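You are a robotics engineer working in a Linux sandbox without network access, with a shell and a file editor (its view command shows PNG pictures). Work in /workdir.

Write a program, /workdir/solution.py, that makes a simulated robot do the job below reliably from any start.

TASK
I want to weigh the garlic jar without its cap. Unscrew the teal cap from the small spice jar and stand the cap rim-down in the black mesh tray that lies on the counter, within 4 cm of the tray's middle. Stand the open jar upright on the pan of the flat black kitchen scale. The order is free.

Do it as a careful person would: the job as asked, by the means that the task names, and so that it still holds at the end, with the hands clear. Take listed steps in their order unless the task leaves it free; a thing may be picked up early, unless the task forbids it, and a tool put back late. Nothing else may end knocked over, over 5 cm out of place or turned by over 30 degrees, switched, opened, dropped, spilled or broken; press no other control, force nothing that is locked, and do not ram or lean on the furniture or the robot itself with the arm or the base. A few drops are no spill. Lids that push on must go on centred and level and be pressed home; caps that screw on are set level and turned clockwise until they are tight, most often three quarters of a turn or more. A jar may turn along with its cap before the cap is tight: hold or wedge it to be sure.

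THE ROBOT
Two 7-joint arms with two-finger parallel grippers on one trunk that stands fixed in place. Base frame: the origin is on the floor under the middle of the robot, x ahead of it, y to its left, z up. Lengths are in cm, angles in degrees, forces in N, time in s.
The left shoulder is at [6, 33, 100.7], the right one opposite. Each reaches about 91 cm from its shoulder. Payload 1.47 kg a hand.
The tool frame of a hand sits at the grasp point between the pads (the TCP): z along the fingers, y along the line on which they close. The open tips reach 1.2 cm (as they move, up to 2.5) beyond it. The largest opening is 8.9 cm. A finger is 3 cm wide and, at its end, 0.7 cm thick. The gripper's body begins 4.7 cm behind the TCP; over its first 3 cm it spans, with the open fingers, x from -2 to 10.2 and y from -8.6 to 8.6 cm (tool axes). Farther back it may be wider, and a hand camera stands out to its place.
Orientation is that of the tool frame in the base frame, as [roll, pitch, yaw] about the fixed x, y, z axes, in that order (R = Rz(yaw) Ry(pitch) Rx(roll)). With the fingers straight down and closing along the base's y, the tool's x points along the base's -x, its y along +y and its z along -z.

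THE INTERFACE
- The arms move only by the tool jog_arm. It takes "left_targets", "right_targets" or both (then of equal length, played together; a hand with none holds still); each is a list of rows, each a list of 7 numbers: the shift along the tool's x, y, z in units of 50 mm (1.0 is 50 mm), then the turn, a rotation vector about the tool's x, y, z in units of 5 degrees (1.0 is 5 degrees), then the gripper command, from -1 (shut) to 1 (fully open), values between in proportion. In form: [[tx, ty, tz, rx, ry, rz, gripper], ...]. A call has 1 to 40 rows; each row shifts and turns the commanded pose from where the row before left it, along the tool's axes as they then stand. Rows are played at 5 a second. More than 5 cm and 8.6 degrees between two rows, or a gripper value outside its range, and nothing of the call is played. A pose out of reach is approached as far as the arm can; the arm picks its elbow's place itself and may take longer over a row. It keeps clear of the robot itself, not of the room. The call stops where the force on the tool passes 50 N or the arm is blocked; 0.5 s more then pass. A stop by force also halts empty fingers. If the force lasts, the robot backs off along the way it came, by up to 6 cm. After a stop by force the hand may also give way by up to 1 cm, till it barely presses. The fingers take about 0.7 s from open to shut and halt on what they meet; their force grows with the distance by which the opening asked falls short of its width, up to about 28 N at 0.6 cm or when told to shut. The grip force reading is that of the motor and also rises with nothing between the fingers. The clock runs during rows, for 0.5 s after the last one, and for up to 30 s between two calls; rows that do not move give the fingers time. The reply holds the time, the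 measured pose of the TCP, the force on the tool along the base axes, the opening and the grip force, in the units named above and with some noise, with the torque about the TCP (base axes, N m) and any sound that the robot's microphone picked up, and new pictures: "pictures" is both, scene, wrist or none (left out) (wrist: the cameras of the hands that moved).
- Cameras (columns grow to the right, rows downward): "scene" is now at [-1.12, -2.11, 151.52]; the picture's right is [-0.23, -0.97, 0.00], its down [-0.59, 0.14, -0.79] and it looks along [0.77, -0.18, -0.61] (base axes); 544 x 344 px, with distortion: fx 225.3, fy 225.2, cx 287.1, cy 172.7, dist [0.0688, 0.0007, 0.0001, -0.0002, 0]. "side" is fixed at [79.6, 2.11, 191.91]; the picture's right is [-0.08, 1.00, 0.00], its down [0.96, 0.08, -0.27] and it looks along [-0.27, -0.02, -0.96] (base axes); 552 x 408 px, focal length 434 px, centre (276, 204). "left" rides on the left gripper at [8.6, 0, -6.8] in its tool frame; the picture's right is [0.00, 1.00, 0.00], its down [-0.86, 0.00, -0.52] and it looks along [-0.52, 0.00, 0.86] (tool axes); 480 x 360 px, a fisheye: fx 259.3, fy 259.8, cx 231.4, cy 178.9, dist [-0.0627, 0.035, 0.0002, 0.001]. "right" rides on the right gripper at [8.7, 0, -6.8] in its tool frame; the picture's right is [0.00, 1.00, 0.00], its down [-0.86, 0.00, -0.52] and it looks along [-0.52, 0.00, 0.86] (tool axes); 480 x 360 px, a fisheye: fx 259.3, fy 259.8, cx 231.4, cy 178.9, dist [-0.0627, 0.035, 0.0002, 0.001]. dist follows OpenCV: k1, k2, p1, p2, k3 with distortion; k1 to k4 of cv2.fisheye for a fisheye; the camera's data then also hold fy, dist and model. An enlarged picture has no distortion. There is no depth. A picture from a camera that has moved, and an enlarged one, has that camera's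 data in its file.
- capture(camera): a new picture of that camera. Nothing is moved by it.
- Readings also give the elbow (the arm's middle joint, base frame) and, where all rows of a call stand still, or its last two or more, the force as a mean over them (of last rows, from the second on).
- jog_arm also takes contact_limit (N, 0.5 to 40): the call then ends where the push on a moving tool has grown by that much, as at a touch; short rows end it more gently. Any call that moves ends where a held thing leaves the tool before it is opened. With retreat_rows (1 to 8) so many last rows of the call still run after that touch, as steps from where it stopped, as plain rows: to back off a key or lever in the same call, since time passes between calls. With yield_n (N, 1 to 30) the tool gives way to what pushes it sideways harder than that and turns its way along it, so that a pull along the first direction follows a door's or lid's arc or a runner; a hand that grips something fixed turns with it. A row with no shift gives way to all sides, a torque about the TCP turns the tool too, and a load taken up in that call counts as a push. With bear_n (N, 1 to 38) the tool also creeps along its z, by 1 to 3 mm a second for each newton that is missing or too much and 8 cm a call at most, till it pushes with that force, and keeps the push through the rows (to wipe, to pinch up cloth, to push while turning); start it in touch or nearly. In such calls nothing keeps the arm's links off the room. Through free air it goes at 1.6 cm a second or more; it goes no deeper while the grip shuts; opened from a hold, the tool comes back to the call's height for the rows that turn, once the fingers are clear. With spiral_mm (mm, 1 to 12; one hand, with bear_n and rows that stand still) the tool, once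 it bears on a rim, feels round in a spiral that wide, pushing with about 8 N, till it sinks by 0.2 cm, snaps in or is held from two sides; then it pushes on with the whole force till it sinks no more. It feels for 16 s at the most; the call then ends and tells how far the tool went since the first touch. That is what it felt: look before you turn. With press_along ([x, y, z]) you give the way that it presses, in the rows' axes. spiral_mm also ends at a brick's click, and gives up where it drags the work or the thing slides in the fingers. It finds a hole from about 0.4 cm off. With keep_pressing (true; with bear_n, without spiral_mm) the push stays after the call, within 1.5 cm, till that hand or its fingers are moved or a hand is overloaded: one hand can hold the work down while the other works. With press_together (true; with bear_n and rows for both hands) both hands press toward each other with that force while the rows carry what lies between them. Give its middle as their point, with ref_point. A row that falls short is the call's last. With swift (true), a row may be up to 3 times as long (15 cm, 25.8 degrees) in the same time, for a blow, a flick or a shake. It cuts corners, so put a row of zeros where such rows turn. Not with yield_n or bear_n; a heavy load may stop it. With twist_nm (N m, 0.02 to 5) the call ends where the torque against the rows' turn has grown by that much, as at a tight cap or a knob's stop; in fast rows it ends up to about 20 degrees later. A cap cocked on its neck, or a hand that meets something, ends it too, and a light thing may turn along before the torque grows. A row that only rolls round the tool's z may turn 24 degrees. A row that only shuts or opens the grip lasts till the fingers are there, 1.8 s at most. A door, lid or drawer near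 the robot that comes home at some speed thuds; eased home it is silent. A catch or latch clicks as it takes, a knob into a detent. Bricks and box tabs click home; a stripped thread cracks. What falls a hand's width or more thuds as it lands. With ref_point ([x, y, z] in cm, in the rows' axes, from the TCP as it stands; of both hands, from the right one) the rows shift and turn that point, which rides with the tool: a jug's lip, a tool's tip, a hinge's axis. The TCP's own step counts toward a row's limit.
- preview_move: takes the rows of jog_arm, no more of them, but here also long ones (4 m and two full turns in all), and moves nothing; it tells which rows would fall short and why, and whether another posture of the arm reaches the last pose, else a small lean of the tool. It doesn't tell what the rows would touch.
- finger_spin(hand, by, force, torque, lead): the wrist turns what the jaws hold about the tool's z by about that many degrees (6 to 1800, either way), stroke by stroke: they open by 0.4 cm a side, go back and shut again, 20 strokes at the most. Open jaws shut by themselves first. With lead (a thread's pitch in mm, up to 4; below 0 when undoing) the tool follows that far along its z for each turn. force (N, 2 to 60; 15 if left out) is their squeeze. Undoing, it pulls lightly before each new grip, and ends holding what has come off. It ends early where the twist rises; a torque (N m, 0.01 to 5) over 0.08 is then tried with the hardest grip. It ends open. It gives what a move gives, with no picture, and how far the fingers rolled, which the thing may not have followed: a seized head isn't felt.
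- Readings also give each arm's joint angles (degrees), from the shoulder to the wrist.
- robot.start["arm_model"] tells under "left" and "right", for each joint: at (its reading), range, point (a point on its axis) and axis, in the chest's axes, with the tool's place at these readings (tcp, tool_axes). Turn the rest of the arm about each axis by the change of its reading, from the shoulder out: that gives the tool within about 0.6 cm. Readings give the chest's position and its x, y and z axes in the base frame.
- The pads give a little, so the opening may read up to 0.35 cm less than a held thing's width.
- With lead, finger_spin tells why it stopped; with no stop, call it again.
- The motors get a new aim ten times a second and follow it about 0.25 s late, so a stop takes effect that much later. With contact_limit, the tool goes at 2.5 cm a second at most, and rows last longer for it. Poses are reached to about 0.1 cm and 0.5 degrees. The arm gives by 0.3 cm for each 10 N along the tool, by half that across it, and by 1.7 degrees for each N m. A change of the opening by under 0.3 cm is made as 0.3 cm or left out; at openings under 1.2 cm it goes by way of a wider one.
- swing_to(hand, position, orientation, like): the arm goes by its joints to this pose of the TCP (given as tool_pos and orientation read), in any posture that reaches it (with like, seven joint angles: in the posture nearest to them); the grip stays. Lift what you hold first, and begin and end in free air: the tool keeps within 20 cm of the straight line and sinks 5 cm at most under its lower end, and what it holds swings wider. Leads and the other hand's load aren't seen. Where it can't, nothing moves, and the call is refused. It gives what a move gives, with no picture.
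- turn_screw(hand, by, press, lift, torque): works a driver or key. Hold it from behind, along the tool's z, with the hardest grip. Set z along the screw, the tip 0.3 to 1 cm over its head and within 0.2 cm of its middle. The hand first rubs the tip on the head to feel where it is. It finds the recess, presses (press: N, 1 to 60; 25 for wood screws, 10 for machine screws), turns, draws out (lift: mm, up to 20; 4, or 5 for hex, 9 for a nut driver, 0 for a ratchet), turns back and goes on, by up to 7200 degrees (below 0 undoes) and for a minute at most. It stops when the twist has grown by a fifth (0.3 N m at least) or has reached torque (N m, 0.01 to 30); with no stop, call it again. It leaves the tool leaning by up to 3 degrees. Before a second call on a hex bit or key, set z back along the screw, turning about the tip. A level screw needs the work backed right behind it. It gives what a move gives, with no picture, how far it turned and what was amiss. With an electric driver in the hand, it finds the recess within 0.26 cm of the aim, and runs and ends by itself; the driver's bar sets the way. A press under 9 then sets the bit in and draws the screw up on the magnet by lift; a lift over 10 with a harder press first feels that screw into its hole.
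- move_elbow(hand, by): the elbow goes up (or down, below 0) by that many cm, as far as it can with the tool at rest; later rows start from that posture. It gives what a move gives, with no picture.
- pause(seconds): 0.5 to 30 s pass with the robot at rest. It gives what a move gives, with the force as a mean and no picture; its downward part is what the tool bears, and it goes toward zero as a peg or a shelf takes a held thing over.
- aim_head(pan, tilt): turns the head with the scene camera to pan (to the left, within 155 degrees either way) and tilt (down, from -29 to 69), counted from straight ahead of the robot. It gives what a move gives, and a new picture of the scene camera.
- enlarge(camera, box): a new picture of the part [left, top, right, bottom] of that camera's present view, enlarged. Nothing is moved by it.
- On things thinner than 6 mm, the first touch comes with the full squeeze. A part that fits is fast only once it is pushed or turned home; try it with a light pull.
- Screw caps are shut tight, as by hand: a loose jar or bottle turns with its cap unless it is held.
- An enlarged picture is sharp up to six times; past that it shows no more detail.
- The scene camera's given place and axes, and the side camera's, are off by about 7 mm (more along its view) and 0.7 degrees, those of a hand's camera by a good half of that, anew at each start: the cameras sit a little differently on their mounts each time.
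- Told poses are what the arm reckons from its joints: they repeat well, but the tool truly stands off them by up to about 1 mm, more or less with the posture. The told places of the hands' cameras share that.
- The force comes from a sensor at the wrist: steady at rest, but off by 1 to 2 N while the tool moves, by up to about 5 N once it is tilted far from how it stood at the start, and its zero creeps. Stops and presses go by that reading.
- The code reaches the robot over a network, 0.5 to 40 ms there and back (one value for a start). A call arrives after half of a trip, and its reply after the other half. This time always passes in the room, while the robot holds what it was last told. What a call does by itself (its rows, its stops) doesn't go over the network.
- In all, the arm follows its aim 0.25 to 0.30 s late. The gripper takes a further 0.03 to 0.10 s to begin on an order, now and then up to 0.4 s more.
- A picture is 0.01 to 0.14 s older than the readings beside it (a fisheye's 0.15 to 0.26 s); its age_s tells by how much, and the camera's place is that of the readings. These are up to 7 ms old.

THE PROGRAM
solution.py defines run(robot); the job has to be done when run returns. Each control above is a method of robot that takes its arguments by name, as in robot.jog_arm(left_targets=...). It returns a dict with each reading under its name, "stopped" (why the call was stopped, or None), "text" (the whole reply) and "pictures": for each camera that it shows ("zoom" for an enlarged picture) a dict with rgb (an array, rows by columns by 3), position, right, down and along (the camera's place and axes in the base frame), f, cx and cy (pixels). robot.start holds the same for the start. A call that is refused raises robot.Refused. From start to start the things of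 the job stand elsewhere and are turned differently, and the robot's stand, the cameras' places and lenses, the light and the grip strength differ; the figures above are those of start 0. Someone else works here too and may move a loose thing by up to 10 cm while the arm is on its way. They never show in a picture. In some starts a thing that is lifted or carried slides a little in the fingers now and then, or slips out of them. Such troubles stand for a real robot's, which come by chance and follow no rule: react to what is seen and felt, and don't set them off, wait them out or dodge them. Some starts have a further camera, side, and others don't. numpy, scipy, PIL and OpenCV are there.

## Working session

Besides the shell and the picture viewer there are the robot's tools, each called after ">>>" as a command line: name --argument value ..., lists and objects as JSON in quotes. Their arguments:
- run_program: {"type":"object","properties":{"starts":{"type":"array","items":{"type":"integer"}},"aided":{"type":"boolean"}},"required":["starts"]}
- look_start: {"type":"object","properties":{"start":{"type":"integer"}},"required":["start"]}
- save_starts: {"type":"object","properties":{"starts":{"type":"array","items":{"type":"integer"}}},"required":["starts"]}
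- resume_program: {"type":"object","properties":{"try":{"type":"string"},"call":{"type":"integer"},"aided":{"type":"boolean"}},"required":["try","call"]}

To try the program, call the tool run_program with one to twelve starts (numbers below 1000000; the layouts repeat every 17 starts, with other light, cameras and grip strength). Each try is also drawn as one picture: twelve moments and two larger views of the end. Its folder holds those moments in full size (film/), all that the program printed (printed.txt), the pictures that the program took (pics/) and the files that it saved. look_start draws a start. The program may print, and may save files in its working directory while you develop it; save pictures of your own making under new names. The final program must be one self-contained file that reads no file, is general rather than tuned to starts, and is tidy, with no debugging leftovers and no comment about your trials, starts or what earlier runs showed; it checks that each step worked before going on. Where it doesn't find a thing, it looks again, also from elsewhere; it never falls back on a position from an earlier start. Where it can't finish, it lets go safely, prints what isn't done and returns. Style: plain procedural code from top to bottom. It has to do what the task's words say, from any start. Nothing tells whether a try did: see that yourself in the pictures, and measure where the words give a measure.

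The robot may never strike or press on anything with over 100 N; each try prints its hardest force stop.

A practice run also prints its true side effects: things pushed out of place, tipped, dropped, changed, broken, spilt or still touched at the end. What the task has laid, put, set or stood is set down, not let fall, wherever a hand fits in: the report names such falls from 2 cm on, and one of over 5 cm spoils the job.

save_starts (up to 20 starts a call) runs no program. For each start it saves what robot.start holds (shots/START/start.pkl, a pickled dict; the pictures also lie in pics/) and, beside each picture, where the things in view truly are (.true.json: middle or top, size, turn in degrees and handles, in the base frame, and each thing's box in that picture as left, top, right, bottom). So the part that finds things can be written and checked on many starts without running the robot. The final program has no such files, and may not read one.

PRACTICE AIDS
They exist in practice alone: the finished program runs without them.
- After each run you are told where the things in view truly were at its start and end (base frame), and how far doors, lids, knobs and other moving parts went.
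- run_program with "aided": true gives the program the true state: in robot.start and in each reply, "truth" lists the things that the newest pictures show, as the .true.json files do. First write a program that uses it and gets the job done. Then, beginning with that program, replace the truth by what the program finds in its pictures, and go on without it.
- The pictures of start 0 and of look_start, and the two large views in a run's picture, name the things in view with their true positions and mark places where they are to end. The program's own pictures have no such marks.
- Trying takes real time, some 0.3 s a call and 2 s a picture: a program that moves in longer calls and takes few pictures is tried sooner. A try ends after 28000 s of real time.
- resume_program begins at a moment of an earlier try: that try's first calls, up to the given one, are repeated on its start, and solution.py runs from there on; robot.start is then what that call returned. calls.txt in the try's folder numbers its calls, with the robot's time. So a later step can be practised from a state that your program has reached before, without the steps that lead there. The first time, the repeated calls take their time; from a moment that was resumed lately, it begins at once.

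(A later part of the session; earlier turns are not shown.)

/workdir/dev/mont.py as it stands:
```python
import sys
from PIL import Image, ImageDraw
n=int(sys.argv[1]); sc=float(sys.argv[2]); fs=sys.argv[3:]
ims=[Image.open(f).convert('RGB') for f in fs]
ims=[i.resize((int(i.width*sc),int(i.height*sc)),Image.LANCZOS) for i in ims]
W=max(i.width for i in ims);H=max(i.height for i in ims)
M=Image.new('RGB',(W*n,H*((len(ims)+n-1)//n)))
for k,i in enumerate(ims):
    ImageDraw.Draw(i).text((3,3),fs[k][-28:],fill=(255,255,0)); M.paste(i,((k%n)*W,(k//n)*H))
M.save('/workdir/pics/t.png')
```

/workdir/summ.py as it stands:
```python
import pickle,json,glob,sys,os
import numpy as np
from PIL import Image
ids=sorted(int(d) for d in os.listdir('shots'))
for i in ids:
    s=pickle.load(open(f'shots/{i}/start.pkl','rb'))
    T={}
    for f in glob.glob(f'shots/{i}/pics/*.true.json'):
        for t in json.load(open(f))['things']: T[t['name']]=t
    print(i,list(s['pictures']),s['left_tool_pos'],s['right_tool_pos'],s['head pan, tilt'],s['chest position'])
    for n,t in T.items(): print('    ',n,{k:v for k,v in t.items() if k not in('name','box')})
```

```bash
cd /workdir/dev; python3 summ.py 019 | cut -c1-700; echo; sed -n 1,110p ../runs/019_start3/log.txt | cut -c1-170
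```

```text
3 approaches 3 takes 1 strokes 0 caps 0 | 22:carry_jar L width 4.28->3.2 at [62.8, 29.6, 100.7]; 24:carry_jar L width 3.2->2.99 at [62.8, 29.6, 104.5]; slide 1.0; 126:carry_jar L width 2.87->2.36 at [49.6, -12.3, 109.4]; 129:lower L width 2.36->0.83 at [49.6, -12.3, 101.7] | Stopped: the jar could not be carried to the tray. Not done: unscrew the cap; stand the op
7 approaches 3 takes 1 strokes 4 caps 0 | 70:set_grip R width 4.83->0.0 at [50.8, -21.0, 105.6] | drop at 0.9
Done
8 approaches 3 takes 1 strokes 4 caps 0 | 70:set_grip R width 4.84->0.0 at [49.8, -28.9, 105.6] | drop at 0.5
Done
14 approaches 3 takes 1 strokes 4 caps 0 | 64:set_grip R width 4.93->0.0 at [53.3, -7.1, 105.6] | drop at 0.32
Done
16 approaches 3 takes 1 strokes 4 caps 0 | 67:set_grip R width 4.87->0.0 at [51.8, -20.8, 105.6] | drop at 0.22
Done

    TRUE jar [64.4, 28.9, 96.0] 0
    TRUE lid [64.4, 28.9, 100.4] 0
    TRUE tray [60.0, -23.0, 91.5] None
    TRUE pan [80.8, 10.0, 92.8] None
1 1.2  L [31.8, 22.7, 124.0] w 8.87 F [0.2, 0.1, 0.1] 
2 2.6  R [31.8, -3.4, 124.0] w 8.87 F [0.2, 0.0, 0.1] 
3 4.7  R [35.0, -30.0, 124.9] w 8.87 F [0.1, 0.0, 0.1] 
4 9.9 park_hands R [40.0, -35.0, 122.0] w 8.87 F [0.1, -0.1, 0.1] 
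5 13.0 park_hands L [42.0, 40.0, 118.0] w 8.87 F [-0.9, -0.4, 0.4] 
6 search_box aim_head 5 48
    find_box tray [58.5, -22.5, 90.6] 0.6s
7 search_box aim_head 5 48
    find_box scale [77.1, 10.4, 0.9] 0.5s
8 search_jar aim_head 5 48
    find_cap [62.7, 28.9, 100.4] 
9 18.9 overlook R [49.5, -33.5, 121.0] w 8.87 F [0.0, -0.1, 0.3] 
10 20.8  L [54.0, 34.2, 108.9] w 8.87 F [-1.3, 0.2, -0.1] 
11 take_jar/stand_jar_in_tray capture left
    find_cap [63.9, 29.0, 100.4] 
12 26.4 take_jar L [55.1, 34.3, 96.9] w 8.87 F [-0.7, -0.2, 0.5] 
13 take_jar/stand_jar_in_tray capture left
    find_cap [63.5, 29.2, 100.4] 
14 28.9 take_jar L [58.7, 32.1, 96.9] w 8.87 F [-0.9, -0.5, 0.4] 
15 take_jar/stand_jar_in_tray capture left
    find_cap [63.7, 29.1, 100.4] 
16 31.6 take_jar L [62.7, 29.7, 96.9] w 8.87 F [-1.0, 0.4, 0.2] 
17 take_jar/stand_jar_in_tray capture left
    find_cap [63.8, 29.0, 100.4] 
18 32.5 close_on_jar L [62.8, 29.7, 96.9] w 8.87 F [-0.7, 0.0, 0.1] 
19 34.7 set_grip/close_on_jar/take_jar L [62.8, 29.7, 96.9] w 4.28 F [-0.7, 0.1, 0.0] 
20 sight_slide/g capture left
    sight_slide 0.0 
21 follow_box/carry_jar capture right
    find_box tray [59.9, -23.4, 90.6] 
22 36.9 carry_jar L [62.8, 29.6, 100.7] w 3.2 F [-1.4, -0.3, 0.7] STOP stopped in row 5 (left hand): the held thing left the tool; the commanded p
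    TRUE jar [65.1, 28.4, 96.2] 11
    TRUE lid [65.8, 27.9, 100.6] 11
23 follow_box/carry_jar capture right
    find_box tray [59.9, -23.4, 90.6] 
24 39.3 carry_jar L [62.8, 29.6, 104.5] w 2.99 F [-0.9, 0.2, -1.1] 
    TRUE jar [65.2, 28.3, 100.0] 11
    TRUE lid [65.9, 27.8, 104.3] 11
25 follow_box/carry_jar capture right
    find_box tray [59.9, -23.4, 90.9] 
26 41.7 carry_jar L [62.8, 29.6, 108.3] w 2.99 F [-0.7, -0.2, -1.4] 
    TRUE jar [65.2, 28.3, 103.8] 11
    TRUE lid [65.9, 27.9, 108.1] 11
27 sight_slide/g capture left
    sight_slide 0.0 
28 follow_box/carry_jar capture right
    find_box tray [59.9, -23.4, 90.9] 
29 46.5 carry_jar L [59.8, 20.3, 108.3] w 2.99 F [-0.8, 0.1, -1.1] 
    TRUE jar [61.9, 18.6, 103.8] 11
    TRUE lid [62.5, 18.0, 108.1] 11
30 sight_slide/g capture left
    sight_slide 0.0 
31 follow_box/carry_jar capture right
    find_box tray [59.9, -23.4, 90.9] 
32 51.3 carry_jar L [56.9, 11.0, 108.3] w 2.99 F [-1.1, 0.0, -1.7] 
    TRUE jar [58.6, 8.9, 103.8] 11
    TRUE lid [59.1, 8.2, 108.1] 11
33 sight_slide/g capture left
    sight_slide 0.0 
34 follow_box/carry_jar capture right
    find_box tray [59.9, -23.4, 90.3] 
35 56.1 carry_jar L [53.9, 1.6, 108.3] w 2.99 F [-1.1, 0.1, -1.3] 
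    TRUE jar [55.3, -0.7, 103.8] 11
    TRUE lid [55.8, -1.5, 108.1] 11
36 sight_slide/g capture left
    sight_slide 0.0 
37 follow_box/carry_jar capture right
    find_box tray [59.9, -23.4, 90.3] 
38 60.9 carry_jar L [50.9, -7.9, 108.4] w 2.99 F [-1.4, -0.2, -1.4] 
    TRUE jar [52.1, -10.4, 103.8] 11
    TRUE lid [52.3, -11.2, 108.2] 11
39 sight_slide/g capture left
    sight_slide 0.0 
40 follow_box/carry_jar capture right
    find_box tray [60.0, -23.4, 90.6] 
41 63.7 carry_jar L [49.6, -12.5, 108.3] w 2.99 F [-0.7, 0.0, -1.0] 
    TRUE jar [50.5, -15.0, 103.8] 11
    TRUE lid [50.8, -15.9, 108.1] 11
42 sight_slide/g capture left
    sight_slide 0.0 
43 follow_box/carry_jar capture right
    find_box tray [59.9, -23.4, 90.9] 
44 68.0 lower L [49.6, -12.5, 104.1] w 2.99 F [-1.4, 0.3, -0.5] 
    TRUE jar [50.5, -15.0, 99.5] 12
    TRUE lid [50.8, -15.8, 103.9] 12
45 search_box capture right
    find_box tray [59.9, -23.4, 0.3] 0.6s
46 71.1 carry_jar L [49.6, -12.4, 108.3] w 2.99 F [-1.2, -0.1, -0.9] 
    TRUE jar [50.5, -15.0, 103.8] 11
    TRUE lid [50.7, -15.8, 108.1] 11
47 sight_slide/g capture left
    sight_slide 0.0 
48 follow_box/carry_jar capture right
    find_box tray [59.9, -23.4, 0.3] 
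49 75.4 lower L [49.6, -12.4, 104.1] w 2.99 F [-1.0, -0.1, -1.0] 
    TRUE jar [50.6, -15.0, 99.6] 11
    TRUE lid [50.8, -15.8, 104.0] 11
50 search_box capture right
    find_box tray [59.9, -23.4, 90.3] 0.5s
51 78.4 carry_jar L [49.6, -12.4, 108.3] w 2.99 F [-1.0, -0.1, -1.4] 
    TRUE jar [50.5, -15.0, 103.8] 11
    TRUE lid [50.8, -15.8, 108.2] 11
52 sight_slide/g capture left
    sight_slide 0.0 
53 follow_box/carry_jar capture right
    find_box tray [59.9, -23.4, 90.3] 
```

View /workdir/runs/019_start3/film.png

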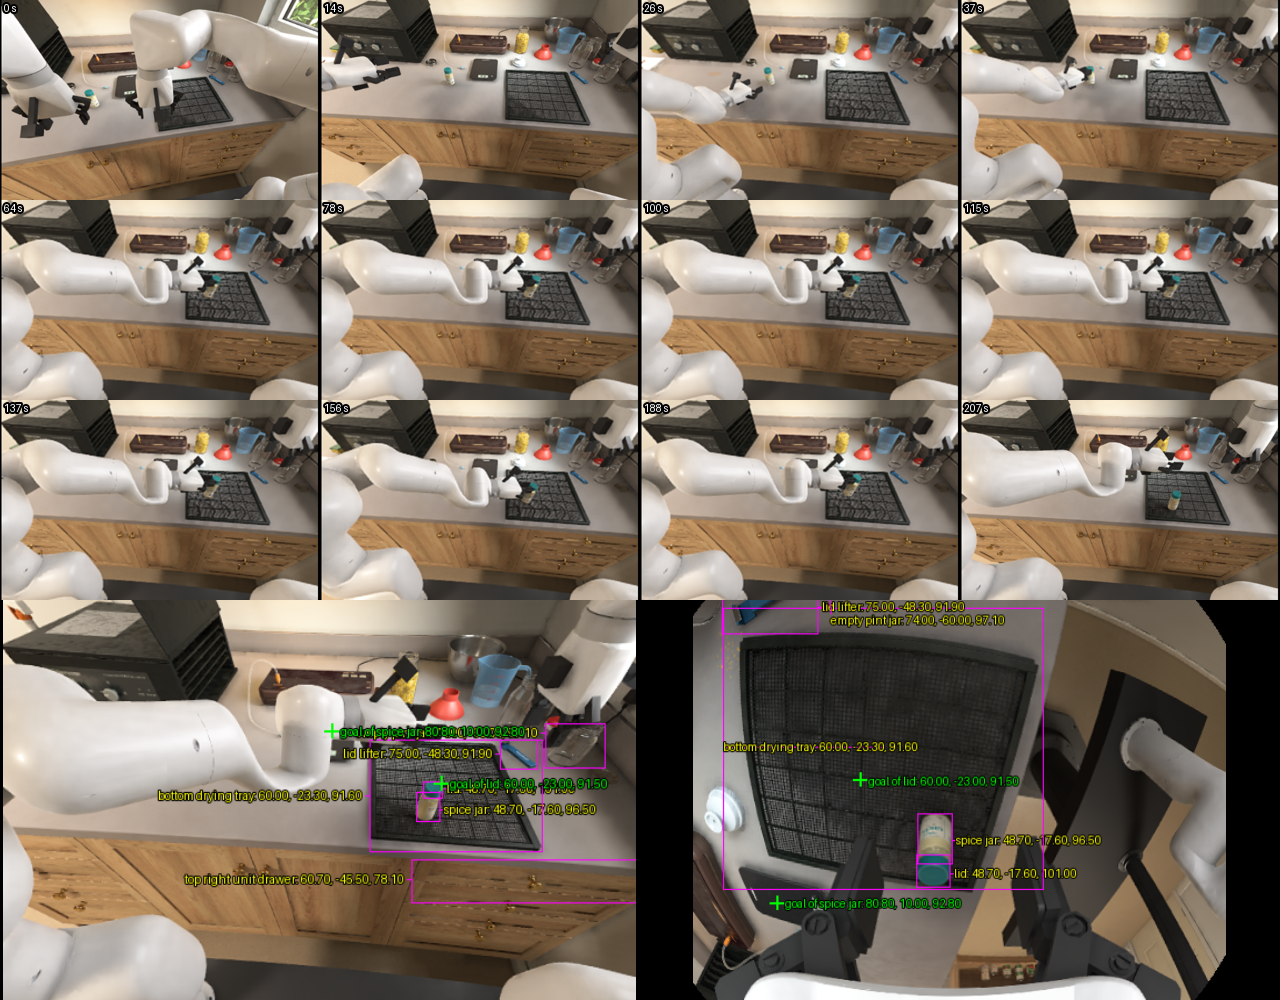

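```bash
cd /workdir/dev; for s in 16 7; do echo "== $s"; awk '/set_grip.*w 0.0/{f=1} f' ../runs/019_start$s/log.txt | grep -v -e 'carry_jar' -e sight_slide -e 'TRUE jar' -e 'find_box' | cut -c1-150; done
```

```text
== 16
67 121.4 set_grip/set_cap_down R [51.8, -20.8, 105.6] w 0.0 F [-0.4, 0.0, 0.1] 
68 123.6 set_grip/set_cap_down/open_jar R [51.8, -20.8, 105.6] w 5.98 F [-0.4, 0.1, 0.1] 
69 124.9  R [51.8, -20.8, 115.0] w 5.98 F [-0.2, -0.1, 0.0] 
70 open_jar capture left
    find_cap None 
71 128.4 overlook R [62.7, -17.9, 125.9] w 8.89 F [1.7, -0.3, 0.4] 
72 130.3 set_grip/regrip_jar/stand_jar_on_scale L [49.2, -17.9, 97.4] w 6.05 F [-0.4, 0.6, -0.6] 
73 131.3 close_on_jar L [49.2, -18.0, 97.5] w 6.05 F [-0.1, 0.3, -0.7] 
74 133.5 set_grip/close_on_jar/regrip_jar L [49.2, -18.0, 97.3] w 4.2 F [-0.1, 0.4, -0.9] 
92 158.6 lower L [80.2, 6.1, 98.6] w 4.2 F [-0.3, 0.7, -0.6] STOP stopped in row 14 (left hand): the force on the tool changed by as much as 
93 160.8 set_grip/raise_left_hand/stand_jar_on_scale L [80.2, 6.1, 98.6] w 8.86 F [-0.6, 0.8, -0.5] 
94 162.1  L [80.2, 6.2, 109.0] w 8.86 F [-0.4, 0.6, -1.0] 
95 163.5  L [73.1, 13.3, 111.0] w 8.86 F [-0.2, 0.3, -1.3] 
96 follow_box/stand_jar_on_scale capture right
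97 search_jar capture left
    find_open_jar [81.1, 5.2, 92.8] 
98 166.7  L [41.9, 40.0, 117.9] w 8.86 F [-0.4, 0.6, -1.3] 
99 171.0 overlook R [50.9, -39.5, 121.0] w 8.89 F [-0.2, 0.1, 0.0] 
100 follow_box/see_to_cap capture right
101 search_loose_cap capture right
    find_cap [56.9, -20.4, 92.4] 
102 173.2  R [56.8, -20.3, 112.0] w 8.89 F [-0.2, 0.0, 0.1] 
103 175.2  R [57.0, -20.4, 101.4] w 7.07 F [-0.3, 0.0, 0.1] 
104 sight_cap_from_above/see_to_cap capture right
    find_cap [56.4, -21.1, 92.4] 
    rim_contrast -0.10999999940395355 
105 178.4  R [57.0, -20.4, 101.4] w 7.07 F [-0.3, -0.2, 0.2] 
106 sight_cap_from_above/see_to_cap capture right
    find_cap [57.1, -20.7, 92.4] 
    rim_contrast -0.03999999910593033 
107 180.4  R [56.8, -21.2, 97.4] w 5.98 F [-0.2, 0.1, 0.2] 
108 182.6 see_to_cap R [57.0, -21.2, 94.2] w 5.98 F [-0.3, 0.1, 0.2] 
109 184.8 set_grip/see_to_cap R [56.9, -21.2, 94.2] w 4.09 F [-0.2, 0.0, 0.2] 
110 186.5 see_to_cap R [57.0, -21.2, 96.8] w 4.09 F [-0.1, -0.2, -0.1] 
    TRUE lid [56.9, -21.2, 96.0] 90
111 190.5 set_cap_down R [59.7, -28.7, 96.7] w 4.09 F [-0.2, 0.1, 0.1] 
    TRUE lid [59.7, -28.7, 95.9] 90
112 191.5 set_cap_down R [59.7, -28.7, 96.2] w 4.09 F [-0.1, 0.0, 0.0] 
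    TRUE lid [59.6, -28.6, 95.4] 90
113 194.2 lower R [59.7, -28.7, 94.2] w 4.09 F [0.0, 0.0, 0.4] STOP stopped in row 11 (right hand): the force on the tool changed by as much as
    TRUE lid [59.7, -28.6, 93.5] 89
114 196.2 set_grip/set_cap_down/see_to_cap R [59.7, -28.7, 94.2] w 6.05 F [-0.1, -0.1, 0.1] 
    TRUE lid [59.3, -28.5, 93.5] 90
115 198.2  R [59.6, -28.7, 115.0] w 6.05 F [-0.2, 0.1, 0.0] 
116 199.7 overlook R [50.6, -39.7, 121.0] w 8.89 F [-0.3, 0.2, 0.2] 
117 follow_box/see_to_cap capture right
118 search_loose_cap capture right
    find_cap [59.6, -27.9, 92.4] 
119 201.8  R [59.7, -27.9, 112.0] w 8.89 F [-0.4, 0.1, 0.3] 
120 203.7  R [59.6, -28.0, 101.4] w 7.07 F [-0.1, -0.3, 0.0] 
121 sight_cap_from_above/see_to_cap capture right
    find_cap [58.8, -28.4, 92.4] 
    rim_contrast -0.11999999731779099 
122 206.9  R [59.6, -27.9, 101.4] w 7.07 F [-0.1, 0.0, 0.0] 
123 sight_cap_from_above/see_to_cap capture right
    find_cap [59.5, -28.0, 92.4] 
    rim_contrast -0.029999999329447746 
124 208.6  R [59.3, -28.6, 115.1] w 8.89 F [-0.3, 0.0, 0.0] 
== 7
70 126.8 set_grip/set_cap_down R [50.8, -21.0, 105.6] w 0.0 F [0.0, 0.3, 0.1] 
71 129.0 set_grip/set_cap_down/open_jar R [50.8, -21.0, 105.6] w 6.02 F [0.0, 0.4, 0.1] 
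72 130.4  R [50.8, -21.1, 115.0] w 6.02 F [0.3, 0.3, 0.1] 
73 open_jar capture left
    find_cap None 
74 134.0 overlook R [59.1, -12.0, 126.0] w 8.9 F [-0.1, 0.6, 0.2] 
75 136.0 set_grip/regrip_jar/stand_jar_on_scale L [41.8, -10.1, 97.4] w 6.02 F [-0.9, -0.2, -0.1] 
76 137.0 close_on_jar L [41.8, -10.7, 97.4] w 6.02 F [-0.8, 0.0, 0.3] 
77 138.9 set_grip/close_on_jar/regrip_jar L [41.8, -10.6, 97.4] w 4.29 F [-0.7, 0.1, 0.4] 
95 163.9 lower L [74.4, 10.8, 98.7] w 4.29 F [-0.8, 0.0, 0.4] STOP stopped in row 13 (left hand): the force on the tool changed by as much as 
96 166.1 set_grip/raise_left_hand/stand_jar_on_scale L [74.4, 10.8, 98.7] w 8.9 F [-1.0, 0.1, 0.1] 
97 167.4  L [74.4, 10.8, 109.1] w 8.9 F [-0.9, 0.3, -0.1] 
98 168.9  L [67.1, 17.7, 111.0] w 8.9 F [-1.1, -0.2, 0.1] 
99 follow_box/stand_jar_on_scale capture right
100 search_jar capture left
    find_open_jar [75.3, 9.7, 92.8] 
101 171.8  L [41.9, 39.9, 118.1] w 8.9 F [-0.7, -0.1, -0.1] 
102 176.1 overlook R [42.7, -33.4, 120.9] w 8.9 F [0.2, 0.3, 0.5] 
103 follow_box/see_to_cap capture right
104 search_loose_cap capture right
    find_cap [52.8, -17.5, 92.4] 
105 178.3  R [52.8, -17.5, 111.9] w 8.9 F [-0.1, 0.2, 0.2] 
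106 180.2  R [52.8, -17.4, 101.4] w 7.07 F [-0.3, 0.2, -0.1] 
107 sight_cap_from_above/see_to_cap capture right
    find_cap [52.6, -17.7, 92.4] 
    rim_contrast 0.029999999329447746 
108 183.4  R [52.8, -17.5, 101.4] w 7.07 F [0.1, 0.3, 0.1] 
109 sight_cap_from_above/see_to_cap capture right
    find_cap [53.1, -17.7, 92.4] 
    rim_contrast 0.029999999329447746 
110 185.5  R [52.9, -18.0, 97.4] w 6.02 F [0.2, 0.0, 0.0] 
111 187.6 see_to_cap R [52.9, -17.9, 94.2] w 6.02 F [0.2, 0.1, 0.1] 
112 189.8 set_grip/see_to_cap R [52.9, -17.9, 94.2] w 3.9 F [0.2, 0.1, 0.1] 
113 191.6 see_to_cap R [52.9, -17.9, 96.7] w 3.9 F [0.0, 0.2, -0.1] 
    TRUE lid [52.9, -17.9, 94.9] 0
114 194.2 set_cap_down R [51.6, -22.3, 96.7] w 3.9 F [0.1, 0.2, -0.3] 
    TRUE lid [51.5, -22.3, 94.9] 0
115 195.2 set_cap_down R [51.7, -22.3, 96.2] w 3.9 F [0.0, 0.6, -0.1] 
    TRUE lid [51.6, -22.3, 94.4] 1
116 197.8 lower R [51.7, -22.3, 94.2] w 3.9 F [0.0, 0.4, 0.5] STOP stopped in row 11 (right hand): the force on the tool changed by as much as
    TRUE lid [51.6, -22.3, 92.4] 1
117 199.8 set_grip/set_cap_down/see_to_cap R [51.7, -22.3, 94.2] w 6.02 F [0.2, 0.2, 0.0] 
118 201.8  R [51.7, -22.3, 115.0] w 6.02 F [0.3, 0.4, 0.2] 
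119 203.5 overlook R [42.5, -33.3, 120.9] w 8.9 F [0.3, 0.2, -0.2] 
120 follow_box/see_to_cap capture right
121 search_loose_cap capture right
    find_cap [51.6, -22.0, 92.4] 
122 205.4  R [51.7, -22.0, 112.0] w 8.9 F [0.3, 0.1, 0.1] 
123 207.4  R [51.7, -22.0, 101.4] w 7.07 F [0.1, 0.4, 0.1] 
124 sight_cap_from_above/see_to_cap capture right
    find_cap [51.4, -22.1, 92.4] 
    rim_contrast 0.03999999910593033 
125 210.6  R [51.7, -22.0, 101.4] w 7.07 F [0.0, 0.3, 0.0] 
126 sight_cap_from_above/see_to_cap capture right
    find_cap [51.8, -22.1, 92.4] 
    rim_contrast 0.019999999552965164 
127 212.2  R [51.6, -22.3, 115.0] w 8.9 F [0.2, 0.5, -0.5] 
```

```bash
cd /workdir/dev; cat show.py; cat t_ik.py | head -50; ls ../runs/019_start16 | tail -22
```

```text
import sys,pickle,glob,subprocess
from PIL import Image
fs=[]
for a in sys.argv[3:]:
    d,ns=a.split(':')
    for n in ns.split(','):
        f=glob.glob(f'/workdir/runs/{d}/d{int(n):03d}_*.pkl')[0]
        for c,p in pickle.load(open(f,'rb'))['pictures'].items():
            o=f'/tmp/{d[-8:]}_{n}_{c}.png'; Image.fromarray(p['rgb']).save(o); fs.append(o)
subprocess.run(['python3','/workdir/dev/mont.py',sys.argv[1],sys.argv[2],*fs])
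from kin import *
s=pickle.load(open('../shots/0/start.pkl','rb')); m=s['arm_model']['left']
q0=np.array([-10,-8,0,150,110,70,-150.])
def yaw_for(p):
    D=np.hypot(p[0]-6,p[1]-33); az=np.degrees(np.arctan2(p[1]-33,p[0]-6))
    return az-np.interp(D,[30,45],[55,35])
for y in (45,35,25,15,5,-5):
    line=''
    for x in (24,30,40,50,60,72):
        yaw=yaw_for((x,y)); d=np.array([np.cos(np.radians(yaw)),np.sin(np.radians(yaw)),0]); R=side(yaw,12)
        g=np.array([x,y,96.9])-1.2*d; q=q0; E=0; Q=[]; W=[]
        for p in (g-8*d+[0,0,12],g-8*d,g):
            q,e=ik(m,p,R,q); E=max(E,e); Q.append(q); W.append(fk(m,q)[2][5])
        Q=np.array(Q)
        line+=f'({x},{y}) e{E:.1f} j4 {Q[:,3].max():.0f} j7 {Q[:,6].min():.0f} wx{min(w[0] for w in W):.0f} | '
    print(line)
d084_sight_slide.pkl
d085_follow_box.pkl
d087_sight_slide.pkl
d088_follow_box.pkl
d090_sight_slide.pkl
d091_follow_box.pkl
d096_follow_box.pkl
d097_search_jar.pkl
d100_follow_box.pkl
d101_search_loose_cap.pkl
d104_sight_cap_from_above.pkl
d106_sight_cap_from_above.pkl
d117_follow_box.pkl
d118_search_loose_cap.pkl
d121_sight_cap_from_above.pkl
d123_sight_cap_from_above.pkl
film
film.png
log.txt
pics
printed.txt
solution.py
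```

```bash
cd /workdir/dev; python3 show.py 3 1 019_start16:101,104,106,121,123,84
```

```text
(no output)
```

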